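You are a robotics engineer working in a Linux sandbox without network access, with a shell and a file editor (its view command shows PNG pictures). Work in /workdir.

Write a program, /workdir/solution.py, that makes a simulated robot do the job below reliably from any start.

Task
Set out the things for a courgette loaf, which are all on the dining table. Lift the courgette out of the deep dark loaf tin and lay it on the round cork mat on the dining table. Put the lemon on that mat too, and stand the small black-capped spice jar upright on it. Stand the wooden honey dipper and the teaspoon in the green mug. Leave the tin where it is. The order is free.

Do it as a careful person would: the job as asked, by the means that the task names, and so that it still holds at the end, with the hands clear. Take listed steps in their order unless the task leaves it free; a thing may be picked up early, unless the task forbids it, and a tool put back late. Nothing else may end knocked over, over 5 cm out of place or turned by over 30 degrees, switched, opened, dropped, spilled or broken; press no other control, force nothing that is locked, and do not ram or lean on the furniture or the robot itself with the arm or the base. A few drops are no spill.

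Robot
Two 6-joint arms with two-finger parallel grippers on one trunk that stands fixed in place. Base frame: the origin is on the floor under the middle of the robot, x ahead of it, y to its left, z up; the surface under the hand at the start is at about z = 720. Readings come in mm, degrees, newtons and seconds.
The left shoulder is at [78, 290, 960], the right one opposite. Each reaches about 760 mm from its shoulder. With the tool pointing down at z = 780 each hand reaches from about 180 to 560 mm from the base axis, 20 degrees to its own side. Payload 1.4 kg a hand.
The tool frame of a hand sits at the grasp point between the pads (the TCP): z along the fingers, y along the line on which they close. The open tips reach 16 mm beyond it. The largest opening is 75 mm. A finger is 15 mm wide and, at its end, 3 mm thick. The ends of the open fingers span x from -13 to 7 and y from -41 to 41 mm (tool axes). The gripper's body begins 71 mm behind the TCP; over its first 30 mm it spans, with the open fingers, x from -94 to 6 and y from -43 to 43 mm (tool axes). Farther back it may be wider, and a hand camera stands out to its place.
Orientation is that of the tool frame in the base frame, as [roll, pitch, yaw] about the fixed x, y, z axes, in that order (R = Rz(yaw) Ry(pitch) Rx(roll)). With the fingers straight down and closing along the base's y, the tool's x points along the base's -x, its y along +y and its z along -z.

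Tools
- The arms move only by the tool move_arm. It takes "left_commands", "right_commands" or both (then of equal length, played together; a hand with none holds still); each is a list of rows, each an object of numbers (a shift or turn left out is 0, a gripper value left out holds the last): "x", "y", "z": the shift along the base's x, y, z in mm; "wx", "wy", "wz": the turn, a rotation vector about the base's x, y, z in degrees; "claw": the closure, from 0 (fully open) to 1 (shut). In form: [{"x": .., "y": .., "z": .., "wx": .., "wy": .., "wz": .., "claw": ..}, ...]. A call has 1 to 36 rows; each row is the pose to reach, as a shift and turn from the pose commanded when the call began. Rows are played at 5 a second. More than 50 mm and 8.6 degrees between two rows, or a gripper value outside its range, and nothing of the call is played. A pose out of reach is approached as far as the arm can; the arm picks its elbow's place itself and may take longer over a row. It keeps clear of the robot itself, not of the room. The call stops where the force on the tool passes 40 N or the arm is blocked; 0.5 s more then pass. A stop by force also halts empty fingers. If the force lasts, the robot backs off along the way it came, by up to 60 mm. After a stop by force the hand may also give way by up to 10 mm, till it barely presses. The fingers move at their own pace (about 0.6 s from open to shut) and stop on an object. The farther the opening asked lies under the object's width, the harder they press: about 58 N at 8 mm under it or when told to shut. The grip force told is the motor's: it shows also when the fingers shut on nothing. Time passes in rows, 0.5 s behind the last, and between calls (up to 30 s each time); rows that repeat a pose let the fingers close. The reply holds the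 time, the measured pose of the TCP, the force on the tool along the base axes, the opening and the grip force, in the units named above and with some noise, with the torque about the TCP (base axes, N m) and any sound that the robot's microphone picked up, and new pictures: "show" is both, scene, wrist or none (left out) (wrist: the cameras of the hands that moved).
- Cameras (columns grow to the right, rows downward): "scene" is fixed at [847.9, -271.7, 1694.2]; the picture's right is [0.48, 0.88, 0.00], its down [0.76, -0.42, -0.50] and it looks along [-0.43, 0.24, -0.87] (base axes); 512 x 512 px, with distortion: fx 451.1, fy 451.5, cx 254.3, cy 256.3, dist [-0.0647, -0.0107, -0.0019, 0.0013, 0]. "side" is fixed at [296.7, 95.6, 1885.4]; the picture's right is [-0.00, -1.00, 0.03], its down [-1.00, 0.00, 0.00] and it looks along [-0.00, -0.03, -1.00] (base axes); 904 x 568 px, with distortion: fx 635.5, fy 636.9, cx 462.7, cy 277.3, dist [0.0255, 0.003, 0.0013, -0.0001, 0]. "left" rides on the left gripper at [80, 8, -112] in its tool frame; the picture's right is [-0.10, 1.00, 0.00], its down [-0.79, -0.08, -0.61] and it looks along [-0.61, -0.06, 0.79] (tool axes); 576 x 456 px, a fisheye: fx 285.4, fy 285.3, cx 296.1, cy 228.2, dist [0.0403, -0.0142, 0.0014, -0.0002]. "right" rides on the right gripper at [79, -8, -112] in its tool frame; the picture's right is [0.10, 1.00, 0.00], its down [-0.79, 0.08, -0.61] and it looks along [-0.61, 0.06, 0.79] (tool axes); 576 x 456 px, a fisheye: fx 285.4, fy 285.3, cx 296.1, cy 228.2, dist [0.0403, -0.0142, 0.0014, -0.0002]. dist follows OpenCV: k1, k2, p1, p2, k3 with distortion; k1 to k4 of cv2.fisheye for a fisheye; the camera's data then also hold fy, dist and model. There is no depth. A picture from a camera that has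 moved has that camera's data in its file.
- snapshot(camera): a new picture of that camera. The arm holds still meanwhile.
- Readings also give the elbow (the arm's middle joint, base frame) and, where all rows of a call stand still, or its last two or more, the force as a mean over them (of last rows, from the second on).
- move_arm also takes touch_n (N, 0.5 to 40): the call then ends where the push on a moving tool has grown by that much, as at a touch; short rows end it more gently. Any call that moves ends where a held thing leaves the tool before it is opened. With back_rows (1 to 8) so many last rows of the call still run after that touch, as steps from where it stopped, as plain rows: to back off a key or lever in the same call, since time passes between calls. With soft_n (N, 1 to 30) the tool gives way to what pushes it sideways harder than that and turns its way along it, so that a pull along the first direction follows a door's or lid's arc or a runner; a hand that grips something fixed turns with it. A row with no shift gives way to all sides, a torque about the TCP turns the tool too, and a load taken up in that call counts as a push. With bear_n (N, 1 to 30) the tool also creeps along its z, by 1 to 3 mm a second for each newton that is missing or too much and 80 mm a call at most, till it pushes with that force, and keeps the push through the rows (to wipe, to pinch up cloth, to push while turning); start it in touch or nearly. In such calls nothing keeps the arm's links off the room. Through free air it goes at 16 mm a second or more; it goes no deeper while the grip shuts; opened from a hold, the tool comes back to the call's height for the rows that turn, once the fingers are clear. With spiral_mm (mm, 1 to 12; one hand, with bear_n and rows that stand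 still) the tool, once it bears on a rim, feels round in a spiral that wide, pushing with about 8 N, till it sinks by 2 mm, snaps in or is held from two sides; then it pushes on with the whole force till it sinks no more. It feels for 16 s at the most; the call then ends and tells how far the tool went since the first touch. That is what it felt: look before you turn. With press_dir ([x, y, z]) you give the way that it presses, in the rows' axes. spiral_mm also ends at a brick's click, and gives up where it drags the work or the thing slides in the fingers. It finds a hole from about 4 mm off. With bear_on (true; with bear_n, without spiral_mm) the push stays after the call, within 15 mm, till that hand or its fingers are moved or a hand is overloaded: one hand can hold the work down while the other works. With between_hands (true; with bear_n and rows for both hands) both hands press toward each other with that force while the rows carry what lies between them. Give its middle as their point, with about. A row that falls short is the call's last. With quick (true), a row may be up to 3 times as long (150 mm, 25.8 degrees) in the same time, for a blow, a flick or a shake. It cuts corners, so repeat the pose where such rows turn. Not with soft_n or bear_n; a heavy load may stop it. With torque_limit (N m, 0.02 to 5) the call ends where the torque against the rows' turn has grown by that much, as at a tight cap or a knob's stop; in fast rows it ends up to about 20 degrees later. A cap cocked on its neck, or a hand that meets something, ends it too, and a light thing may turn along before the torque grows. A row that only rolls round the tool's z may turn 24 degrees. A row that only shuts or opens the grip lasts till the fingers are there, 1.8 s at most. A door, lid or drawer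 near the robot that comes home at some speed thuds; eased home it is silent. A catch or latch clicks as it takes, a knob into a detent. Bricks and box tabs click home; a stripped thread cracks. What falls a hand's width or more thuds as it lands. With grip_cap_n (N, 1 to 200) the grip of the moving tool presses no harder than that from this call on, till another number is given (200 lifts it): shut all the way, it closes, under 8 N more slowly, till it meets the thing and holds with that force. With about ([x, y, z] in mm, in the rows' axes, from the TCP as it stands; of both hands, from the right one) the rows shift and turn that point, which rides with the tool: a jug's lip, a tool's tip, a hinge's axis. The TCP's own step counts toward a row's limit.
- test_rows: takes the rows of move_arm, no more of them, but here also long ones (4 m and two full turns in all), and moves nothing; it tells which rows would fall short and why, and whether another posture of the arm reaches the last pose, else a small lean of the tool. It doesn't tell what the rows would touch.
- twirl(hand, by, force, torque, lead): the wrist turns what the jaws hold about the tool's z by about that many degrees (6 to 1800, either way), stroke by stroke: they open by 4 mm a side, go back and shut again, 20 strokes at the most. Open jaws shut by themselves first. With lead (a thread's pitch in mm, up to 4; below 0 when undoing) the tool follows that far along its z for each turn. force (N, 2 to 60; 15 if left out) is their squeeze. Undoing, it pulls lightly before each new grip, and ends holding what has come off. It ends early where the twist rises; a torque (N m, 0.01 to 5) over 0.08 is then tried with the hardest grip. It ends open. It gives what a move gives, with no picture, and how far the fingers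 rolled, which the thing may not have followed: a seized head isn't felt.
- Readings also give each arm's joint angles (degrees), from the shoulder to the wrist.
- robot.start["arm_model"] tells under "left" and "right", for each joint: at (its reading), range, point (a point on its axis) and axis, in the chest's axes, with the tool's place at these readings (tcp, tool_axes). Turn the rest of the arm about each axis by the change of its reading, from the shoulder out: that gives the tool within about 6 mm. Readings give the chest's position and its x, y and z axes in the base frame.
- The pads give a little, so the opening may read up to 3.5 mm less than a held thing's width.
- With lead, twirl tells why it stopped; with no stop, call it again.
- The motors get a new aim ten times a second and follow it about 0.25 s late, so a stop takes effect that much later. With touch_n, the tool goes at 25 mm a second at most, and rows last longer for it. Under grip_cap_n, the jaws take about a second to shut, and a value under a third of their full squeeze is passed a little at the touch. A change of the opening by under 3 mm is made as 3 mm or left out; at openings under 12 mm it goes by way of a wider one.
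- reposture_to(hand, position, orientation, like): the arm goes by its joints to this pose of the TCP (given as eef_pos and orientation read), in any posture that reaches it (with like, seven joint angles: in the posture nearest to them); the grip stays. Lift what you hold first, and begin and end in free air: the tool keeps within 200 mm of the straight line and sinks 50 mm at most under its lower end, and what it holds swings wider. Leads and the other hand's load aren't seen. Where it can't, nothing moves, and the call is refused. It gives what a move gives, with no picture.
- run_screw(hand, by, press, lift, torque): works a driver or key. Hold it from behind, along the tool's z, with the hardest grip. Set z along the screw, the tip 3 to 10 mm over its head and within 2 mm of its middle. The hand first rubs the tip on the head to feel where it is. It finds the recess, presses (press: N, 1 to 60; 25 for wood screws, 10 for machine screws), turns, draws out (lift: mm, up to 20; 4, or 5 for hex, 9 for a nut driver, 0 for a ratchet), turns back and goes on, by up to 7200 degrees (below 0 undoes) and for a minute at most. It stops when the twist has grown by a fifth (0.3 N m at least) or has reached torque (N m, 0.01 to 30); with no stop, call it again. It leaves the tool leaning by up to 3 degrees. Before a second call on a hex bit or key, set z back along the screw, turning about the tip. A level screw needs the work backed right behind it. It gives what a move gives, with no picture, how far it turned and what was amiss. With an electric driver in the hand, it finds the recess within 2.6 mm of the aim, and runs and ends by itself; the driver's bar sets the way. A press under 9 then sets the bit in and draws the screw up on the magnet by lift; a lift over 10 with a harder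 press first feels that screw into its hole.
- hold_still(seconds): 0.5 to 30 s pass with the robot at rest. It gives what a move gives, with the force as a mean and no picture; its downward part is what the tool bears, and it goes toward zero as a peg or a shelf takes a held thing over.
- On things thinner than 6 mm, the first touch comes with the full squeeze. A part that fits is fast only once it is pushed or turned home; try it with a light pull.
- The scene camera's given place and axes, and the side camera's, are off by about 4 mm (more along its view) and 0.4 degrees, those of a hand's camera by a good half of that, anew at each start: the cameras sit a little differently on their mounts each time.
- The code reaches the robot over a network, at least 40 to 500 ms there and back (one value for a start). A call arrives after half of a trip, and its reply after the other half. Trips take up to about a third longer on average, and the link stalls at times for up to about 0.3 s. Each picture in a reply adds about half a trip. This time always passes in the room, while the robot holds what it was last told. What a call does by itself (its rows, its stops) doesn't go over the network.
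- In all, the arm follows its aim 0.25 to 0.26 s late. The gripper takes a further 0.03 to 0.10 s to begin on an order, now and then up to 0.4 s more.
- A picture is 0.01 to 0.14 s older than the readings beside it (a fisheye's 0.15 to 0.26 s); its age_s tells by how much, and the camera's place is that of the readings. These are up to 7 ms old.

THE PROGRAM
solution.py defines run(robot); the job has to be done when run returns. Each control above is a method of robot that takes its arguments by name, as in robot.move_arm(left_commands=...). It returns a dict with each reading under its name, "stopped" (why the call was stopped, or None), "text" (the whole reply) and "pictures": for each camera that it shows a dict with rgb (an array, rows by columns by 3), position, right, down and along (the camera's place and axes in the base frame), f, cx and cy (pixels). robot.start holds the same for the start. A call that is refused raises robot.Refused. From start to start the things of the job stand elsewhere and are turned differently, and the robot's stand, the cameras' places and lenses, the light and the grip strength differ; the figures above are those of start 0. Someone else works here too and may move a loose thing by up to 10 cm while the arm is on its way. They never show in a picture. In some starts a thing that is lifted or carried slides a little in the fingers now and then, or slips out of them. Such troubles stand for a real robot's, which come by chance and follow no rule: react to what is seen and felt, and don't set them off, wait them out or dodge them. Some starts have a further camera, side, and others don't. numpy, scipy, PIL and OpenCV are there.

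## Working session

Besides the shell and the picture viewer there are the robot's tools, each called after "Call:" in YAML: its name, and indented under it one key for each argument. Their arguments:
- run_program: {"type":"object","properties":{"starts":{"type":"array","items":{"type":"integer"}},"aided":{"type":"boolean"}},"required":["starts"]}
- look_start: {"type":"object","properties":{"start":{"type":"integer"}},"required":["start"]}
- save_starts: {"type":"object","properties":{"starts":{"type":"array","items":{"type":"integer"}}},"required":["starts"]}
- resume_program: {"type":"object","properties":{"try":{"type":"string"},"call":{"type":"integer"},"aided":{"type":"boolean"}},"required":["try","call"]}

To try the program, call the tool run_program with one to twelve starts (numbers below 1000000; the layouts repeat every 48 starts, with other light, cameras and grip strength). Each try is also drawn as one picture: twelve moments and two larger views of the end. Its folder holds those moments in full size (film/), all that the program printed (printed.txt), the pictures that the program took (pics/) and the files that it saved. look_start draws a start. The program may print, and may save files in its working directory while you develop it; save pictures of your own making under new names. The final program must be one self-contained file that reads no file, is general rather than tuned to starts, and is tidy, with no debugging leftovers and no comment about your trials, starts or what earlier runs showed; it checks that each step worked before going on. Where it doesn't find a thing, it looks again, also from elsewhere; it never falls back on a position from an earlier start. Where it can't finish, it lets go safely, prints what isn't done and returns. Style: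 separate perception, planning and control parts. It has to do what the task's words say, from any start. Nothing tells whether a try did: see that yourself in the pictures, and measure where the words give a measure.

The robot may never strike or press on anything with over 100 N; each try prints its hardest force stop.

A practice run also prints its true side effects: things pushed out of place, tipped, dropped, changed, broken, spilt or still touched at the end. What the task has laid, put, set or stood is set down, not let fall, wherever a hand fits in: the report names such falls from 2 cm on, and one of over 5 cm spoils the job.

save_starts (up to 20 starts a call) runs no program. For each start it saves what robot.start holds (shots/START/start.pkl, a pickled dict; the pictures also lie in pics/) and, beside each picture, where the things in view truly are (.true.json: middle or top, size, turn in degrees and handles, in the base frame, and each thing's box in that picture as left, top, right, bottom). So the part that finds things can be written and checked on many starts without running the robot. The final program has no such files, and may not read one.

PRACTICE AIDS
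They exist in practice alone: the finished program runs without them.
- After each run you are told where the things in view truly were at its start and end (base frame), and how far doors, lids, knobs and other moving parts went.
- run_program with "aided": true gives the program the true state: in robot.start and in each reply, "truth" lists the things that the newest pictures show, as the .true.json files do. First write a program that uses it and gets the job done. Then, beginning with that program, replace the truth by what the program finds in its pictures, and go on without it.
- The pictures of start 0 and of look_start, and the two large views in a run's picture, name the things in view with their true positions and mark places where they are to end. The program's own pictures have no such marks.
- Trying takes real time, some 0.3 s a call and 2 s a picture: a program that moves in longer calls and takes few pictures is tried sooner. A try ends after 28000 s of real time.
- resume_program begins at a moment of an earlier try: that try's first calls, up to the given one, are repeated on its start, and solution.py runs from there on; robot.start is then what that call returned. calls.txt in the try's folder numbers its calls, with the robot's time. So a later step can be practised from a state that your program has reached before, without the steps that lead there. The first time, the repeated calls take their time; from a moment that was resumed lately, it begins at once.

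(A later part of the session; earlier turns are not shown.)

```bash
cd /workdir/dev; cat parts/p1c_things.py
```

```text
# ----------------------------------------------------------------------------
# Perception: the things
# ----------------------------------------------------------------------------

# The parts of a thing: one in its telling colour, a utensil's handle, the
# tin's rim, a part with no telling colour, and a hollow.
COLOURED, HANDLE, RIM, PLAIN, HOLLOW = range(1, 6)
PART_LEVELS = np.array([0, 1, 1, 1, 0.6, 2] + [0] * 250, np.float32)

# The hue and the chroma of the coloured things against the marble's white,
# each as a range with soft ends.
TINTS = {"courgette": ((-45, -32, -8, 0), (0.22, 0.38, 2, 3)),
         "lemon": ((-4, 0, 11, 14), (0.35, 0.7, 4, 5)),
         "orange": ((11, 14, 55, 62), (0.42, 0.6, 3, 4)),
         "mug": ((-70, -55, -27, -18), (0.05, 0.12, 0.33, 0.45)),
         "dipper": ((22, 28, 41, 46), (0.1, 0.2, 0.58, 0.7))}

# The things in the order of looking, with the weights of colour and of edges
# under which a good match scores about one.
WEIGHTS = {"tin": (0.4, 2.2), "mug": (0.8, 0.8), "orange": (0.75, 0.75), "lemon": (0.75, 0.75),
           "courgette": (0.75, 0.75), "jar": (0.8, 1.2), "dipper": (0.75, 0.75), "spoon": (1.15, 1.35)}
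FOUND, STILL_THERE = 0.62, 0.42

# Changes of a pose from which a fit may start.
NO_CHANGE = np.zeros((1, 3))
SWERVES = np.column_stack(grid([0], np.arange(-8, 9, 4), np.arange(-14, 15, 7)))
SCATTER = np.column_stack(grid([-10, 0, 10], np.arange(-16, 17, 8), np.arange(-16, 17, 8)))
HANDLE_TURNS = np.column_stack(grid([0], [0], np.arange(-180, 180, 12)))
LEANINGS = np.array([(*foot * heading(towards + aside)[:2], towards) for towards in np.arange(-180.0, 180, 15)
                     for foot, aside in ((0, 0), (-22, -35), (-22, 0), (-22, 35))])


def _pieces(name):
    """A thing as convex pieces (what each shows, its corners) in the order of painting.
    They are a millimetre too thin, since painting adds their outline."""
    ring = heading(np.arange(16) * 22.5)[:, [2, 0, 1]]

    def turned(part, outline):
        rings = [along * X + (radius - 1) * ring for along, radius in outline]
        if name == "spoon":
            rings = [r * [1, 1, 0.3] + np.interp(r[0, 0], [-70, -48, 20, 47], [-4, -5, 6, -1]) * Z for r in rings]
        return [(part, np.vstack(pair)) for pair in zip(rings, rings[1:])]

    def boxed(part, *levels):
        sections = [[(cut * x, side * width * y, z) for x, y, z in levels for side in (-1, 1)]
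                    for cut, width in zip([-1, -0.92, -0.3, 0.3, 0.92, 1], [0.88, 1, 1, 1, 1, 0.88])]
        return [(part, np.vstack(pair)) for pair in zip(sections, sections[1:])]

    if name == "tin":
        return (boxed(COLOURED, (106, 45, -35), (117, 56.5, 35)) + boxed(RIM, (122.5, 58.5, 28), (122.5, 58.5, 35))
                + boxed(HOLLOW, (115, 54.5, 35)))
    if name == "jar":
        return turned(PLAIN, [(-39.5, 19), (10, 19)]) + turned(COLOURED, [(24.5, 18.5), (41.5, 18.5)])
    if name == "mug":
        knots = np.array([(30, 36, 0), (28, 62, 0), (14, 71, 0), (-10, 69, 0), (-22, 60, 0), (-24, 36, 0)])
        knobs = knots[:, None] + 4.5 * np.vstack([np.eye(3), -np.eye(3)])
        return ([(COLOURED, np.vstack(pair)) for pair in zip(knobs, knobs[1:])]
                + turned(COLOURED, [(-44, 34.5), (44, 38.5)]) + turned(HOLLOW, [(44, 36.5), (44, 36.5)]))
    if name in UTENSILS:
        return turned(HANDLE, OUTLINES[name][:3]) + turned(COLOURED, OUTLINES[name][2:])
    return turned(COLOURED, OUTLINES[name])


PIECES = {name: _pieces(name) for name in WEIGHTS}
CORNERS = {name: np.vstack([points for _, points in pieces]) for name, pieces in PIECES.items()}


def paint(thing, project, shape):
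    """A picture of what the thing's parts show."""
    image, pixels = np.zeros(shape[:2], np.uint8), project(thing.frame().place(CORNERS[thing.name]))
    for part, points in PIECES[thing.name]:
        fill(image, pixels[:len(points)], part)
        pixels = pixels[len(points):]
    return image


def ramp(values, zero, one):
    return np.clip((values - zero) / (one - zero), 0, 1)


def average(image, region):
    return image[region].sum() / (np.count_nonzero(region) + 1)


def disc(diameter):
    return cv2.getStructuringElement(cv2.MORPH_ELLIPSE, (2 * max(round(diameter / 2), 1) + 1,) * 2)


def evidence(name, colours, known, pixels_per_mm):
    """How much each pixel looks like the thing, from 0 to 1."""
    light, red, blue = cv2.split(colours.astype(np.float32))
    hue, chroma = np.degrees(np.arctan2(red, -blue)), np.hypot(red, blue)
    if name in TINTS:
        return np.prod([ramp(values, *ends[:2]) * ramp(values, *ends[:1:-1])
                        for values, ends in zip((hue, chroma), TINTS[name])], 0)
    if name == "tin":
        return ramp(light, -0.35, -0.85)
    if name == "jar":
        return ramp(light, -0.7, -1.4) * ramp(chroma, 0.35, 0.2)
    dark, bright = (cv2.morphologyEx(sign * light - np.float32(5) * ~known, cv2.MORPH_BLACKHAT, disc(10 * pixels_per_mm))
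                    for sign in (1, -1))
    return ramp(np.maximum(dark, 2 * bright), 0.05, 0.25) * ramp(chroma, 0.3, 0.2)


def doubled_slopes(image):
    """The squared slopes of an image as vectors at twice their angle, and the length of these."""
    x, y = cv2.Sobel(image, -1, 1, 0, scale=0.125), cv2.Sobel(image, -1, 0, 1, scale=0.125)
    return x * x - y * y, 2 * x * y, x * x + y * y


class View:
    """A camera's picture, with masks of what is free of the robot and of what lies behind it."""

    def __init__(self, name, camera, hidden, calibration):
        self.name, self.camera, self.hidden = name, camera, hidden
        self.points = points = camera.on_plane(camera.pixels(), TABLE_Z)
        from_mat = length(points[..., :2] - calibration.part("mat"))
        self.free = camera.shows(camera.pixels()) & ~hidden & ~grown(behind_beam(camera.pose.p, points), 2)
        self.table = self.free & (calibration.edge_room(points[..., :2]) > 3)
        self.marble = self.table & (from_mat > MAT_RADIUS + 12)
        self.mat_rim = grown(np.abs(from_mat - MAT_RADIUS + 2) < 10, 1)
        self.white = None
        self.painted = {}

    def parts(self, thing):
        """The thing as this camera would see it. The tin may reach round the camera, so it is traced."""
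        key = thing.name, *thing.centre, *thing.axis
        if key not in self.painted:
            if thing.name == "tin":
                eye, points = ((p - thing.centre) @ thing.frame().R for p in (self.camera.pose.p, self.points))
                walls, rim, hollow = (behind_box(eye, points, z * Z, np.array(half)) for z, half in (
                    (0, (112, 51, 35)), (22, (124, 61, 13)), (35, (115, 54, 0.1))))
                self.painted[key] = np.where(hollow, HOLLOW, (walls | rim) * COLOURED)
            elif (thing.centre - self.camera.pose.p) @ self.camera.pose.R[:, 2] > 0:
                self.painted[key] = paint(thing, self.camera.project, self.free.shape)
        return self.painted.get(key, np.zeros(self.free.shape, np.uint8))

    def sharpness(self, point):
        """Pixels for each millimetre at a point."""
        return self.camera.focal[0] / length(point - self.camera.pose.p)


class Sight:
    """What a view tells about a thing near the place where it is supposed to be."""

    SIZE = 140

    def __init__(self, view, thing, known):
        pixels = view.camera.project(thing.frame().place(CORNERS[thing.name]))
        sharpness = view.sharpness(thing.centre)
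        scale = min(self.SIZE / (np.ptp(pixels, axis=0).max() + 50 * sharpness), 2.0)
        self.camera, cut = view.camera.window((pixels.min(0) + pixels.max(0)) / 2, self.SIZE, scale)
        self.known = cut(known)
        self.halo = disc(14 * scale * sharpness)
        self.weight = min(sharpness, 1.2)
        colours = log_colours(self.camera.rgb, 0.8) - view.white.astype(np.float32)
        self.likeness = (evidence(thing.name, colours, self.known, scale * sharpness) - 0.35) * self.known
        cosine, sine, square = (part @ np.float32([1, 2, 1]) for part in doubled_slopes(colours))
        firmness = self.known / (cv2.dilate(square, disc(7)) + (0.025 / max(scale, 1)) ** 2)
        self.edges = cosine * firmness, sine * firmness
        self.area = np.count_nonzero(self._regions(thing)[0])

    def _regions(self, thing):
        """The thing's parts, those that show its colour, and how much of it is within this sight."""
        parts = paint(thing, self.camera.project, self.known.shape)
        if thing.name == "tin":
            return parts, [(parts == COLOURED) | (parts == HOLLOW)]
        return parts, [parts == COLOURED, parts == HANDLE][:1 + (thing.name in UTENSILS)]

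    def share(self, thing):
        """How much of the thing is in view."""
        parts, regions = self._regions(thing)
        return min(self.known[parts > 0].sum() / max(np.count_nonzero(parts), 0.85 * self.area, 1),
                   np.mean([average(self.known, region) for region in regions]))

    def agreement(self, thing):
        """How well the thing's colours and edges match the picture; at best about its share in view."""
        parts, regions = self._regions(thing)
        colour, inside = np.mean([average(self.likeness, region) for region in regions]), regions[0] | regions[-1]
        if thing.name != "tin":
            around = cv2.dilate(inside.view(np.uint8), self.halo) > 0
            colour -= average(self.likeness, around & ~inside & (parts != PLAIN))
        cosine, sine, square = doubled_slopes(cv2.GaussianBlur(cv2.LUT(parts, PART_LEVELS), (3, 3), 0))
        edges = (np.vdot(cosine, self.edges[0]) + np.vdot(sine, self.edges[1])) / (square.sum() + 1e-6)
        return np.dot(WEIGHTS[thing.name], (colour, edges)) * min(np.count_nonzero(parts) / (0.85 * self.area + 1), 1)


@dataclass
class Match:
    """A thing fitted to sights: their whole agreement, the same for the part in view, and these parts."""
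    thing: Thing
    sights: list
    merit: float
    quality: float
    shares: np.ndarray


def fit(sights, variant, starts=NO_CHANGE, steps=(7.0, -2.5), stiffness=0.004):
    """The best match among the variants of a thing, which three lengths describe."""
    weights = np.array([sight.weight for sight in sights])

    def agreement(thing):
        return weights @ [sight.agreement(thing) for sight in sights]

    def cost(change):
        return stiffness * np.log1p(change @ change / 25) - agreement(variant(change)) / weights.sum()

    change = min(starts, key=cost)
    for step in steps:
        simplex = change + step * np.vstack([np.zeros(3), np.eye(3)])
        change = minimize(cost, change, method="Nelder-Mead",
                          options={"initial_simplex": simplex, "xatol": 0.6, "fatol": 0.004, "maxfev": 60}).x
    thing = variant(change)
    shares = np.array([sight.share(thing) for sight in sights])
    return Match(thing, sights, agreement(thing), agreement(thing) / (weights @ shares + 0.02), shares)


def slid(thing, change):
    """The thing shifted along and across itself, and turned so that its ends go about a given way."""
    swing = turn(Z, np.degrees(1.5 * change[2] / thing.size))
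    centre = thing.centre + change[0] * np.cross(thing.across, Z) + change[1] * thing.across
    return Thing(thing.name, centre, swing @ thing.axis, swing @ thing.across)


def leaning(name, mug, foot, towards):
    """A utensil whose head stands at a place on the mug's floor while its handle lies on the rim."""
    foot = np.append(foot * min(1, 25 / (length(foot) + 1e-9)), MUG_FLOOR + 2)
    axis = unit(foot - (MUG_INNER_RADIUS - 4) * heading(towards) - MUG_RIM * Z)
    centre = mug.centre * [1, 1, 0] + foot - OUTLINES[name][-1, 0] * axis
    return Thing(name, centre, axis, unit(np.cross(Z, axis)))


def guesses(name, views, known, table):
    """Poses at rest in which the thing's shape fits the views best, as seen from above."""
    cell, reach = 2.5, 56
    x, y = np.meshgrid(*[np.arange(middle - table[2], min(middle + table[2], 1000), cell) for middle in table[:2]])
    found = []
    for rest in {"jar": (standing, lying), "mug": (standing,), "orange": (standing,)}.get(name, (lying,)):
        model = rest(name, (0, 0), 0.0)
        points = np.stack([x, y, np.full_like(x, model.centre[2] + 36 * (name == "jar") * model.axis[2])], -1)
        seen, likely = np.zeros((2,) + x.shape, np.float32)
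        for view, mask in zip(views, known):
            pixels = view.camera.project(points).astype(np.float32)
            steepness = unit(view.camera.pose.p - points)[..., 2]
            weight = (sample(mask, pixels) > 0.99) * ramp(steepness, 0.25, 0.6) * np.minimum(view.sharpness(points), 1)
            colours = cv2.remap(log_colours(view.camera.rgb, 0.8), pixels, None, cv2.INTER_LINEAR,
                                borderMode=cv2.BORDER_REPLICATE)
            seen += weight
            likely += weight * evidence(name, colours - view.white, weight > 0, 1 / cell)
        for direction in np.arange(0.0, 1 if model.upright else 180 if name in ("tin", "lemon") else 360, 15):
            parts = paint(rest(name, (0, 0), direction), lambda p: p[:, :2] / cell + reach, (2 * reach + 1,) * 2)
            inside = (parts > 0) & (parts != PLAIN)
            if (likely > 0.3 * seen).sum() < 0.15 * inside.sum():
                break
            around = grown(inside, 4) & ~grown(parts > 0, 1)
            response = 0
            for sign, region in ((1, inside), (-1, around)):
                sums = [cv2.filter2D(image, -1, region / region.sum(), borderType=cv2.BORDER_CONSTANT)
                        for image in (likely, seen)]
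                response = response + sign * sums[0] / (sums[1] + 0.15)
            for _ in range(3):
                row, column = np.unravel_index(response.argmax(), response.shape)
                found.append((response[row, column], rest(name, (x[row, column], y[row, column]), direction)))
                cv2.circle(response, (int(column), int(row)), 20, 0.0, -1)
    kept, least = [], max([0.12] + [0.5 * response for response, _ in found])
    for response, thing in sorted(found, key=lambda guess: -guess[0]):
        alike = [other for other in kept if length(other.centre - thing.centre) < 18 + 0.15 * thing.size
                 and angle_between(other.across, thing.across) < 40]
        if response > least and not alike:
            kept.append(thing)
    return kept[:12]


class Scene:
    """Where the things are. Those that were not seen where they should be are doubted."""

    def __init__(self, calibration):
        self.calibration = calibration
        self.things = {}
        self.covariances = {}
        self.doubted = set(WEIGHTS)
        self.held = None
        self.looks = 0
        self.whites = {}

    def edge_room(self, xy):
        return self.calibration.edge_room(xy)

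    def in_tin(self, thing):
        tin = self.things.get("tin")
        return (tin is not None and thing.name != "tin"
                and (np.abs((thing.centre - tin.centre) @ tin.frame().R)[:2] < TIN_RIM[:2] - 10).all())

    def in_mug(self, thing):
        return thing.name in UTENSILS and thing.axis[2] < -0.5 and thing.lowest() < MUG_RIM - 20

    def support(self, thing):
        if self.in_tin(thing):
            return TIN_BOTTOM
        return MAT_Z if length((thing.centre - self.things["mat"].centre)[:2]) < MAT_RADIUS else TABLE_Z

    def settled(self, thing):
        return thing if thing.name == "tin" or self.in_mug(thing) else thing.resting(self.support(thing))

    def is_done(self, name):
        thing = self.things.get(name)
        if name in self.doubted or thing is None:
            return False
        if name in UTENSILS:
            return self.in_mug(thing)
        inside = MAT_RADIUS - length(thing.ends()[:, :2] - self.things["mat"].centre[:2]).max()
        return inside > 10 and (name != "jar" or thing.upright)

    def take(self, name):
        self.held = name
        del self.things[name]

    def release(self, thing):
        """Notes where a thing should come to rest after it was let go."""
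        if self.in_mug(thing):
            mug = self.things["mug"]
            thing = leaning(thing.name, mug, (thing.ends()[1] - mug.centre)[:2], azimuth(-thing.axis))
        else:
            rest = standing if thing.axis[2] > 0.85 and thing.name == "jar" else lying
            thing = self.settled(rest(thing.name, thing.centre, azimuth(thing.axis)))
        self.things[thing.name], self.covariances[thing.name] = thing, 12.0 ** 2 * np.eye(3)
        self.held = None

    def lose(self):
        """Notes that the held thing has left the hand."""
        self.doubted.add(self.held)
        self.held = None

    def update(self, views, load=None):
        """Follows the things in new views, and searches these for things that aren't where they were."""
        self.looks += 1
        self.things["mat"] = standing("mat", self.calibration.part("mat"))
        for view in views:
            covered = sum(view.parts(thing) for thing in [*self.things.values(), load] if thing and thing.name != "mat")
            marble = view.marble & (covered == 0)
            if marble.sum() > 6000 or view.name not in self.whites:
                self.whites[view.name] = bare_marble(view.camera.rgb, marble)[1]
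            view.white = self.whites[view.name]
        for name in WEIGHTS:
            if name != self.held:
                self._update(name, views, load)

    def _update(self, name, views, load):
        before = self.things.get(name)
        match = before and self._match(before, views, load)
        if match and match.quality > (FOUND if name in self.doubted else STILL_THERE) and match.shares.max() > 0.4:
            if match.quality > FOUND:
                self._accept(match)
            return
        if match and match.quality < STILL_THERE and match.shares.max() > 0.65:
            self.doubted.add(name)
        if name in self.doubted or name == "mug":
            known = [self._known(view, name, load) for view in views]
            things = [self.settled(thing) for thing in guesses(name, views, known, self.calibration.part("table"))]
            if name in UTENSILS and "mug" in self.things:
                things.append(leaning(name, self.things["mug"], np.zeros(2), 0.0))
            matches = [self._match(thing, views, load, starts=SWERVES, steps=(5.0,))
                       for thing in things if self._has_room(thing, 25)]
            best = max((match for match in matches if match and self._has_room(match.thing, 8)),
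                       key=lambda match: match.merit, default=None)
            starts = HANDLE_TURNS if name == "mug" else SCATTER
            best = best and self._match(self.settled(best.thing), views, load, starts=starts)
            if best and best.quality > FOUND and best.shares.max() > 0.6:
                self.covariances.pop(name, None)
                self._accept(best)

    def _has_room(self, thing, tolerance):
        """Whether a thing could be there: on the table, and not inside another."""
        if thing.name == "tin" or self.in_mug(thing):
            return True
        along, radii = thing.balls()
        centres = thing.centre + np.outer(along, thing.axis)
        others = [other for name, other in self.things.items() if name not in (thing.name, "mat", *self.doubted)]
        gaps = [(other.distance(centres) - radii).min() for other in others]
        return min(gaps + [self.edge_room(thing.centre[:2]) - 25]) > -tolerance

    def _known(self, view, name, load, thing=None):
        """The pixels that tell about a thing: those where nothing else stands before it or looks like it."""
        known = view.free if thing and name in ("courgette", "lemon", "orange", "jar") else view.table
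        if name in ("jar", "spoon", "tin"):
            known = known & ~view.mat_rim
        for other in [*self.things.values(), load]:
            if not other or other.name in (name, "mat") or other.name in self.doubted:
                continue
            nearer = thing and view.sharpness(other.centre) > view.sharpness(thing.centre)
            holds = thing and (other.name == "tin" and self.in_tin(thing) or other.name == "mug" and self.in_mug(thing))
            if other is load or nearer and name != "tin" or holds or name in ("spoon", "jar") and (
                    not thing or name == "spoon" or other.name == "tin"):
                parts = view.parts(other)
                margin = (7 if other is load else 3) * view.sharpness(other.centre)
                known = known & ~grown((parts > 0) & ((parts != HOLLOW) | (not holds)), int(min(margin, 12)) + 1)
        return known

    def _match(self, thing, views, load, **options):
        """The best match near a pose, or None if no view shows enough of the thing."""
        views = [view for view in views if (view.parts(thing) > 0)[view.free].sum() > 20
                 and length(thing.centre - view.camera.pose.p) > 1.6 * thing.size * (thing.name == "tin")]
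        sights = [Sight(view, thing, self._known(view, thing.name, load, thing)) for view in views]
        sights = sorted([s for s in sights if s.share(thing) > 0.25], key=lambda s: -s.weight * s.share(thing))[:4]
        if not sights:
            return None
        if not self.in_mug(thing):
            return fit(sights, lambda change: slid(thing, change), **options)
        return fit(sights, lambda pose: leaning(thing.name, self.things["mug"], pose[:2], pose[2]), LEANINGS, stiffness=0)

    def _accept(self, match):
        """Blends a match with what was known. A slanting view tells little about the distance."""
        thing, name = match.thing, match.thing.name
        information = 1e-3 * np.eye(3)
        for sight, share in zip(match.sights, match.shares):
            ray = thing.centre - sight.camera.pose.p
            aside, steepness = unit(np.cross(Z, ray + 1e-6 * X)), unit(ray)[2]
            ahead = np.cross(aside, Z)
            weights = np.outer(aside, aside) + steepness ** 4 * np.outer(ahead, ahead) + steepness ** 2 * np.outer(Z, Z)
            information += weights * share ** 3 / (1.5 ** 2 + (0.003 * length(ray)) ** 2)
        before, covariance = self.things.get(name), np.linalg.inv(information)
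        if name in self.covariances and name not in self.doubted and not self.in_mug(thing):
            swing = (azimuth(thing.across) - azimuth(before.across) + 180) % 360 - 180
            change = np.append((thing.centre - before.centre)[:2], np.radians(swing) * thing.size / 1.5)
            own_axes = np.array([np.cross(before.across, Z), before.across, Z])
            prior = self.covariances[name] + 1.5 ** 2 * np.eye(3)
            if change @ np.linalg.solve(prior + covariance, change) < 4 ** 2:
                gain = prior @ np.linalg.inv(prior + covariance)
                thing, covariance = slid(before, own_axes @ gain @ change), prior - gain @ prior
        if name == "mug" and before:
            for other in filter(self.in_mug, list(self.things.values())):
                self.things[other.name] = replace(other, centre=other.centre + thing.centre - before.centre)
        self.things[name], self.covariances[name] = self.settled(thing), covariance
        self.doubted.discard(name)

    def fit_load(self, load, tool, views):
        """How a thing (given in the tool's frame) truly sits between the fingers."""
        def variant(change):
            swing = turn(Y, np.degrees(change[2] / load.size))
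            return Thing.at(load.name, Pose(np.array([change[0], 0, change[1]]), swing) * load.frame()).moved(tool)

        sights = [Sight(view, load.moved(tool), view.free) for view in views]
        match = fit(sights, variant, steps=(5.0, -2.5), stiffness=0.02)
        return match.thing.moved(tool.inverse()) if match.quality > FOUND else load
```

```bash
cd /workdir/dev; cat parts/p2_planning.py
```

```text
# ----------------------------------------------------------------------------
# Planning
# ----------------------------------------------------------------------------

LEAST_CLEARANCE = 2.5
HOVER = 65.0
PAD_POINT = {"courgette": (-4, 0, 4), "lemon": (-7, 0, -2), "jar": (-8, 0, -4),
             "dipper": (-4, 0, 10), "spoon": (-4, 0, 10)}
MAT_SPOTS = {"courgette": (0, -70), "lemon": (-70, 55), "jar": (55, 65)}
CAMERA_PLACE = np.array([79.0, 0.0, -111.5])
CLEAR_SIGHT = 22.0

# For each way of taking a thing, the least, the best and the greatest of: the
# place along the thing, the fingers' lean along it, their swing round it, their
# skew about the vertical, and their opening.
GRASP_RANGES = {
    "courgette": [(-30, -12, 5), (-45, 0, 45), (-25, 0, 25), (-6, 0, 6), (54, 68, 75)],
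    "lemon": [(-5, 0, 5), (-60, 0, 60), (-50, 0, 50), (-42, 0, 42), (66, 75, 75)],
    "standing jar": [(-2, 0, 6), (-92, -65, -15), (-180, 0, 180), (0, 0, 0), (60, 75, 75)],
    "jar": [(-14, -8, -2), (-50, 0, 50), (-45, 0, 45), (-15, 0, 15), (58, 70, 75)],
    "dipper": [(-50, -32, 12), (-45, 0, 50), (-30, 0, 30), (-65, 0, 65), (24, 40, 62)],
    "spoon": [(-42, -28, 20), (-45, 0, 50), (-30, 0, 30), (-65, 0, 65), (20, 36, 62)],
}
# Behind this place the spoon's handle lies too flat on the table to be pinched.
SPOON_ARCH = -36.0


class Choices:
    """A record whose fields are single values or equally long arrays."""

    def __getitem__(self, index):
        return type(self)(*(value[index] for value in vars(self).values()))

    def __len__(self):
        return len(self.cost)


@dataclass
class Grasp(Choices):
    """The tool's pose, its pose in the thing's frame once the fingers have shut,
    their opening before, the way up from there, and a cost."""
    tool: Pose
    hold: Pose
    opening: np.ndarray
    lift: np.ndarray
    cost: np.ndarray

    def backed(self, distance):
        return self.tool.shifted(-distance * self.tool.R[..., 2])


@dataclass
class Spot(Choices):
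    """The frame in which a thing is to end, the way back from there, and a cost."""
    frame: Pose
    entry: np.ndarray
    cost: np.ndarray


def crowding(clearance, wanted=14.0):
    return np.where(clearance < LEAST_CLEARANCE, np.inf, 6 * (np.maximum(wanted - clearance, 0) / wanted) ** 2)


def release_opening(name):
    return {"courgette": 66.0, "lemon": FULL_OPENING, "jar": 66.0}.get(name, 26.0)


def held_opening(name):
    return 2 * float(np.interp(-20, *OUTLINES[name].T))


class Planner:
    """Chooses grasps, places, viewpoints and paths for one arm among the known things."""

    def __init__(self, linkage, joint_error, scene, other_arm=()):
        self.linkage = linkage
        self.joints = linkage.joints
        self.joint_error = joint_error
        self.scene = scene
        self.other_arm = other_arm
        self.random = np.random.default_rng(scene.looks)

    def joint_room(self, q):
        motors = q - self.joint_error
        return np.nan_to_num(np.minimum(motors - JOINT_LOW, JOINT_HIGH - motors), nan=-30.0)

    def strain(self, q):
        """A cost that grows near the joints' limits and is infinite beyond them."""
        room = self.joint_room(q)
        cost = 3 * (np.maximum(1 - room / [10, 10, 22, 10, 20, 10], 0) ** 2).sum(-1)
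        return np.where(room.min(-1) < 0, np.inf, cost)

    def _gap(self, centres, radii, skip=(), floor=True):
        """The least distance of balls from the robot, the things and the table."""
        gap = box_distance(np.abs(centres - BEAM_CENTRE) - BEAM_HALF) - 2
        gap = np.minimum(gap, length(centres[..., :2] - self.linkage.base.p[:2]) - 55)
        for part in self.other_arm:
            gap = np.minimum(gap, part.distance(centres))
        for name, thing in self.scene.things.items():
            if name not in skip and (floor or name != "mat"):
                near = (length(centres - thing.centre) < thing.size + radii + 50) & (
                    centres[..., 2] < thing.highest() + radii + 50)
                gap[near] = np.minimum(gap[near], thing.distance(centres[near]))
        if floor:
            gap = np.minimum(gap, centres[..., 2] - TABLE_Z)
        return np.minimum((gap - radii).min(-1), 50)

    def hand_gap(self, q, opening, around=None, held=None):
        """The arm's clearance. The fingers' ends may be at a thing that they are
        around, and then also at the table."""
        q = np.nan_to_num(q)
        centres, radii = finger_balls(opening)
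        centres = self.linkage.tool(q).place(centres)
        ends = radii < 4
        return np.min([self._gap(*self.linkage.balls(q), (held,)),
                       self._gap(centres[..., ~ends, :], radii[~ends], (held,)),
                       self._gap(centres[..., ends, :], radii[ends], (held, around), floor=around is None)], 0)

    def load_gap(self, thing, frames, skip=(), floor=True):
        along, radii = thing.balls()
        return self._gap(frames.place(np.outer(along, X)), radii, (thing.name, *skip), floor)

    # Grasps

    def _settled(self, thing, tool, opening):
        """Moves tools along their fingers so that these touch the table for a thin
        thing and stay above it for a thick one. Also tells how far they went on."""
        centres, radii = finger_balls(opening)
        support = self.scene.support(thing)
        height = (tool.place(centres)[..., 2] - radii).min(-1) - support
        thin = thing.name in UTENSILS and thing.lowest() < support + 6 and abs(thing.axis[2]) < 0.2
        drop = height if thin else np.minimum(height - 5, 0)
        return tool.shifted(tool.R[..., 2] * (drop / np.maximum(-tool.R[..., 2, 2], 0.3))[..., None]), drop

    def _grasps_from(self, thing, samples, flips):
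        """The grasps that the samples describe, and by how much each misses being possible."""
        along, lean, swing, skew, opening = samples.T
        pivot = thing.centre + along[:, None] * thing.axis
        twist = Pose(pivot - apply(turn(Z, skew), pivot), turn(Z, skew))
        frames = twist * thing.frame()
        axes = frames.R @ turn(X, swing) @ turn(Y, -lean) @ np.diag([1.0, -1, -1]) @ turn(Z, 180 * flips)
        tool, drop = self._settled(thing, Pose(pivot - apply(axes, PAD_POINT[thing.name]), axes), opening)
        grasps = Grasp(tool, frames.inverse() * tool, opening, np.zeros_like(pivot), np.zeros(len(pivot)))
        ways = np.array([self.joints(grasps.backed(back)) for back in (0, 20, 42, HOVER)])
        room = self.joint_room(ways).min((0, 2))
        fingers, radii = finger_balls(opening)
        play = (thing.distance(tool.place(fingers)) - radii).min(-1)
        tips = tool.place(np.stack([np.outer(opening, side * Y / 2) + 16 * Z for side in (-1, 1)], 1))
        reach = 4 - (tips[..., 2].max(-1) - pivot[:, 2]) if thing.name in UTENSILS else 12 + drop
        if thing.name == "spoon":
            reach = np.minimum(reach, 0.6 * ((tips.mean(1) - thing.centre) @ thing.axis - SPOON_ARCH))
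        gap = np.full(len(pivot), -20.0)
        near = np.flatnonzero((room > -6) & (reach > -6) & (play > -2))
        gap[near] = self.hand_gap(ways[:, near], opening[near], around=thing.name).min(0)
        if not thing.upright:
            gap = np.minimum(gap, self.load_gap(thing, frames, floor=False) + 8 + 60 / (1 + np.abs(skew)))
        grasps.cost = (self.strain(ways).max(0) + crowding(gap) + crowding(play, 12.0) + np.where(reach < 0, np.inf, 0)
                       + (np.minimum(drop, 0) / 7) ** 2)
        if thing.name in UTENSILS:
            head_hidden = grasps.hold.R[:, 0, 0] < 0
            grasps.cost += 2 * np.exp(-np.abs(reach) / 2) + 1.5 * head_hidden
        return grasps, np.min([gap - LEAST_CLEARANCE, play - LEAST_CLEARANCE, reach, room], 0)

    def grasps(self, thing):
        """Grasps from random samples; where few are possible, the samples close in on these."""
        low, best, high = np.array(GRASP_RANGES["standing jar" if thing.upright else thing.name], float).T
        spread = np.maximum(high - low, 1e-6) * [0.25, 0.3, 0.16, 0.08, 0.25]
        if thing.upright:
            spread[2] = 2000
        plain = np.clip(best + self.random.normal(size=(2000, 5)) * spread * [1, 1, 1, 0.3, 1], low, high)
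        samples = np.vstack([plain, self.random.uniform(low, high, (3000, 5))])
        flips = self.random.integers(0, 2, len(samples))
        for shrink in (0.1, 0.06, 0.04, 0.03, None):
            grasps, margin = self._grasps_from(thing, samples, flips)
            grasps.cost = grasps.cost + 0.5 * dot((samples - best) / spread, (samples - best) / spread) * 0.5
            if (margin > 4).sum() > 60 or shrink is None:
                break
            parents = np.argsort(0.02 * np.abs(samples[:, 3]) - np.minimum(margin, 8))[:100].repeat(12)
            jitter = shrink * (high - low) * self.random.normal(size=(len(parents), 5))
            jitter[::12] = 0
            samples, flips = np.clip(samples[parents] + jitter, low, high), flips[parents]
        order = np.argsort(grasps.cost)[:500]
        return self._with_lifts(thing, grasps[order[np.isfinite(grasps.cost[order])]])

    def _with_lifts(self, thing, grasps):
        """Adds to each grasp the best way to lift the thing clear."""
        if not len(grasps):
            return grasps
        in_tin = self.scene.in_tin(thing)
        height = TABLE_Z + 84 - thing.lowest() if in_tin else 30.0
        back = -grasps.tool.R[..., 2] / np.maximum(-grasps.tool.R[..., 2, 2], 0.6)[..., None]
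        lifts = height * np.array([np.broadcast_to(way, back.shape) for way in (Z, back, Z + 0.7 * X)])
        lifts = lifts[:1] if in_tin else lifts
        costs = np.zeros(lifts.shape[:2])
        for part in (0.5, 1.0):
            tools = grasps.tool.shifted(part * lifts)
            q = self.joints(tools)
            gap = self.hand_gap(q, held_opening(thing.name), thing.name, thing.name)
            if not in_tin:
                gap = np.minimum(gap, self.load_gap(thing, tools * grasps.hold.inverse(), floor=False) + 6)
            costs = np.maximum(costs, self.strain(q) + crowding(gap))
        costs = 0.5 * costs + 0.3 * np.arange(len(lifts))[:, None]
        grasps = replace(grasps, lift=lifts[costs.argmin(0), np.arange(len(grasps))], cost=grasps.cost + costs.min(0))
        return grasps[np.isfinite(grasps.cost)]

    def regrasp(self, grasp, old, new):
        """The same grasp on a thing that has proved to lie a little elsewhere, or None."""
        change = (azimuth(new.axis) - azimuth(old.axis) + 180) % 360 - 180
        for swing in [0.0] if old.upright else [change] + [0.0] * int(abs(change) < 8):
            pivot = (grasp.tool.p - old.centre) @ old.axis
            tool = Pose(new.centre + pivot * new.axis, turn(Z, swing)) * grasp.tool.shifted(
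                -old.centre - pivot * old.axis)
            moved = replace(grasp, tool=self._settled(new, tool, grasp.opening)[0])
            q = np.array([self.joints(moved.backed(back)) for back in (0, 20, 42)])
            if self.joint_room(q).min() > -1 and self.hand_gap(q, grasp.opening, around=new.name).min() > 0.5:
                return moved
        return None

    # Places

    def _spots_on(self, thing, xy, z, cost):
        """Frames of a thing at rest at level places, in every direction."""
        index, direction = grid(np.arange(len(xy)), np.arange(0, 360, 15))
        index = index.astype(int)
        rest = (standing if thing.name == "jar" else lying)(thing.name, (0, 0), 0.0, z)
        frames = Pose(np.column_stack([xy[index], np.full(len(index), rest.centre[2])]),
                      turn(Z, direction) @ rest.frame().R)
        cost = cost[index] + crowding(self.load_gap(thing, frames, floor=False) - 8, 40.0)
        return Spot(frames, np.tile(30 * Z, (len(index), 1)), cost)

    def spots_on_mat(self, thing):
        middle = self.scene.things["mat"].centre[:2]
        offsets = np.column_stack(grid(np.arange(-120, 121, 24), np.arange(-120, 121, 24)))
        offsets = offsets[length(offsets) < 125]
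        spots = self._spots_on(thing, middle + offsets, MAT_Z, (length(offsets - MAT_SPOTS[thing.name]) / 60) ** 2)
        along, radii = thing.balls()
        inside = MAT_RADIUS - (length(spots.frame.place(np.outer(along, X))[..., :2] - middle) + radii).max(-1)
        spots.cost = spots.cost + crowding(inside - 18, 25.0)
        return spots[np.isfinite(spots.cost)]

    def spots_on_table(self, thing):
        """Free places on the bare table, where a thing can be laid to be taken anew."""
        xy = np.column_stack(grid(np.arange(240, 720, 30), np.arange(-420, 540, 30)))
        xy = xy[(self.scene.edge_room(xy) > 55) & (length(xy - self.linkage.base.p[:2]) < 620)]
        spots = self._spots_on(thing, xy, TABLE_Z, length(xy - thing.centre[:2]) / 250)
        ends = spots.frame.place(np.outer(thing.outline[[0, -1], 0], X))[..., :2]
        off_mat = (length(ends - self.scene.things["mat"].centre[:2]) - MAT_RADIUS).min(-1)
        spots.cost = spots.cost + crowding(np.minimum(self.scene.edge_room(ends).min(-1) - 25, off_mat - 15), 25.0)
        return spots[np.isfinite(spots.cost)]

    def spots_in_mug(self, thing):
        """Frames of a utensil that stands head down in the mug, leaning a little."""
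        mug = self.scene.things["mug"]
        lean, towards, aside, spin, above = grid([3, 10, 17, 22], np.arange(0, 360, 30), [-11, 0, 11],
                                                 np.arange(0, 360, 15), [1, 11])
        axes = turn(Z, towards) @ turn(Y, 90 + lean) @ turn(X, spin)
        middle = np.array([*mug.centre[:2], MUG_FLOOR + 45]) + aside[:, None] * heading(towards + 90)
        tips = middle + axes[..., 0] * ((45 - above) / np.cos(np.radians(lean)))[:, None]
        frames = Pose(tips - thing.outline[-1, 0] * axes[..., 0], axes)
        entry = np.array([*mug.centre[:2], MUG_RIM + 17]) - tips
        along, radii = thing.balls()
        wall = other = np.full(len(lean), np.inf)
        for part in np.linspace(0, 1, 6):
            way = frames.shifted(part * entry)
            wall = np.minimum(wall, (mug.distance(way.place(np.outer(along, X))) - radii).min(-1))
            other = np.minimum(other, self.load_gap(thing, way, ("mug",), floor=False))
        cost = 0.6 * crowding(wall, 20.0) + (np.maximum(6 - other, 0) / 12) ** 2 + 0.3 * (lean < 5) + above / 12
        return Spot(frames, entry, cost)[np.isfinite(cost)]

    def goal_spots(self, thing):
        return self.spots_in_mug(thing) if thing.name in UTENSILS else self.spots_on_mat(thing)

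    def _place_costs(self, hold, spots, start):
        """Costs, as far as the joints tell, of bringing holds to spots. A utensil
        had best lean away from the hand, and so from the next one."""
        tool = spots.frame * hold
        q = self.joints(tool)
        cost = spots.cost + np.maximum(self.strain(q), self.strain(self.joints(tool.shifted(spots.entry))))
        leaning = dot(spots.frame.R[:, :2, 0], unit(tool.R[:, :2, 2])) * (spots.frame.R[:, 2, 0] < -0.7)
        return cost + 3 * leaning + np.nan_to_num(length((q - start) / [150, 150, 150, 120, 80, 200]))

    def place_cost(self, name, tool, entry):
        """The cost of the arm's closeness to things on its way in and out."""
        shut, spread = held_opening(name), release_opening(name)
        ways = [(tool, spread), (tool.shifted(0.5 * entry), shut), (tool.shifted(entry), shut),
                (tool.shifted(-30 * tool.R[..., 2]), spread), (tool.shifted(-HOVER * tool.R[..., 2]), spread)]
        costs = []
        for way, opening in ways:
            q = self.joints(way)
            costs.append(crowding(self.hand_gap(q, opening, name, name)) + np.where(np.isinf(self.strain(q)), np.inf, 0))
        return np.max(costs, 0)

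    def _cheapest(self, name, holds, spots, costs):
        """Checks pairs of a hold and a spot for clearance, from the cheapest on."""
        order = np.argsort(costs)
        order = order[np.isfinite(costs[order])][:4000]
        best, lowest = None, np.inf
        for first in range(0, len(order), 250):
            batch = order[first:first + 250]
            if costs[batch[0]] >= lowest - 0.3:
                break
            total = costs[batch] + self.place_cost(name, spots.frame[batch] * holds[batch], spots.entry[batch])
            if total.min() < lowest:
                best, lowest = batch[total.argmin()], total.min()
        return best, lowest

    def pick_and_place(self, thing, grasps, spots):
        """The best grasp and spot, and their cost; None and infinity if there are none."""
        if not len(grasps) or not len(spots):
            return None, None, np.inf
        count = len(grasps) * len(spots)
        picked, placed = np.divmod(self.random.choice(count, min(count, 90000), replace=False), len(spots))
        holds, spots = grasps.hold[picked], spots[placed]
        costs = grasps.cost[picked] + self._place_costs(holds, spots, self.joints(grasps.tool)[picked])
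        best, cost = self._cheapest(thing.name, holds, spots, costs)
        return (None, None, np.inf) if best is None else (grasps[picked[best]], spots[best], cost)

    def place(self, load, q, spots):
        """The best spot for a thing in the hand (given in the tool's frame), or None."""
        if not len(spots):
            return None
        holds = load.frame().inverse()[None][np.zeros(len(spots), int)]
        best, _ = self._cheapest(load.name, holds, spots, self._place_costs(holds, spots, q))
        return None if best is None else spots[best]

    # Ways and viewpoints

    def path(self, start, goal, opening, load=None):
        """Joint angles along a free curve that stays low and short, or None."""
        ends = self.linkage.tool(np.array([start, goal]))
        shifts = np.column_stack(grid([0, 90], [0], [0, 45, 90, 150, 230]))
        handles = [self.joints(ends[k].shifted(shifts)) for k in (0, 1)]
        first, second = (handle[index.astype(int)] for handle, index in zip(handles, grid(*[range(len(shifts))] * 2)))
        handles = np.stack([first, second], 1)
        handles = handles[np.isfinite(handles).all((1, 2))]
        t = np.linspace(0, 1, 25)
        weights = np.column_stack([(1 - t) ** 3, 3 * t * (1 - t) ** 2, 3 * t * t * (1 - t), t ** 3])
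        best, lowest = None, np.inf
        for spread in (16.0, 9.0, 5.0, None):
            knots = np.concatenate([np.broadcast_to(start, (len(handles), 1, 6)), handles,
                                    np.broadcast_to(goal, (len(handles), 1, 6))], 1)
            curves = weights @ knots
            danger, cost = self._path_costs(curves, opening, load)
            cost = cost + 20 * danger
            if np.where(danger > 0, np.inf, cost).min() < lowest:
                index = np.where(danger > 0, np.inf, cost).argmin()
                best, lowest = curves[index], cost[index]
            if lowest < 6 or spread is None:
                break
            handles = handles[np.argsort(cost)[:10]].repeat(15, 0)
            handles = handles + spread * self.random.normal(size=handles.shape)
        return best

    def _path_costs(self, curves, opening, load):
        """How far each curve is from being safe, and its cost. Near its ends a curve
        may be as close to things as these are."""
        tools = self.linkage.tool(curves)
        gap = self.hand_gap(curves, opening)
        cost = length(np.diff(tools.p, axis=1)).sum(1) / 400 + length(np.diff(curves, axis=1)).sum(1) / 300
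        if load is not None:
            frames = tools * load.frame()
            gap = np.minimum(gap, self.load_gap(load, frames))
            cost += (frames.p[..., 2].max(1) - frames.p[:, [0, -1], 2].max(1)) / 50
            cost += np.maximum(50 - self.scene.edge_room(frames.p[..., :2]), 0).mean(1) / 10
        from_ends = [length(tools.p - tools.p[:, [k]]) + 2 * length(curves - curves[:, [k]]) for k in (0, -1)]
        wanted, least = (np.minimum(most, np.minimum(gap[:, [0]] + slope * from_ends[0], gap[:, [-1]] + slope * from_ends[1]))
                         for most, slope in ((32, 0.3), (12, 0.03)))
        room = self.joint_room(curves).min(-1)
        danger = np.maximum(least - 2 - gap, np.minimum(room[:, [0, -1]].min(1, keepdims=True), 0) - 0.1 - room)
        return np.maximum(danger, 0).max(1), cost + 10 * (np.maximum(wanted - gap, 0) / 25).max(1) ** 2

    def viewpoint(self, start, target, distance, slopes=(0, 15, 30, 45), preferred=None, avoid=()):
        """Joint angles from which the hand's camera sees the target clear of the fingers, or None.
        A line of sight is preferred along the given one, and unlike those to avoid."""
        bearing, slope, roll, far = grid(np.arange(0, 360, 20), slopes, np.arange(0, 360, 30), [0.85, 1.0, 1.3])
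        axes = turn(Z, bearing) @ turn(Y, 180 - slope) @ turn(Z, roll)
        sight = axes[..., 2]
        eyes = target - (far * distance)[:, None] * sight
        axes = axes @ turn(Y, CLEAR_SIGHT)
        q = self.joints(Pose(eyes - axes @ CAMERA_PLACE, axes))
        cost = (self.strain(q) + np.nan_to_num(length((q - start) / 120)) + 4 * np.abs(far - 1)
                + (slope - slopes[0]) / 40 + np.where(behind_beam(eyes, target), np.inf, 0))
        if preferred is not None:
            cost += 4 * (1 - np.abs(sight @ preferred))
        for other in avoid:
            cost += 4 * np.maximum(1 - angle_between(sight, other) / 35, 0)
        order = np.argsort(cost)[:300]
        order = order[np.isfinite(cost[order])]
        line = target - np.linspace(60, distance, 12)[:, None] * sight[order, None]
        blocked = self._gap(line, np.zeros(12), UTENSILS, floor=False) < 12
        cost = cost[order] + crowding(self.hand_gap(q[order], FULL_OPENING) - 15, 25.0) + 5 * blocked
        return q[order[cost.argmin()]] if np.isfinite(cost).any() else None
```

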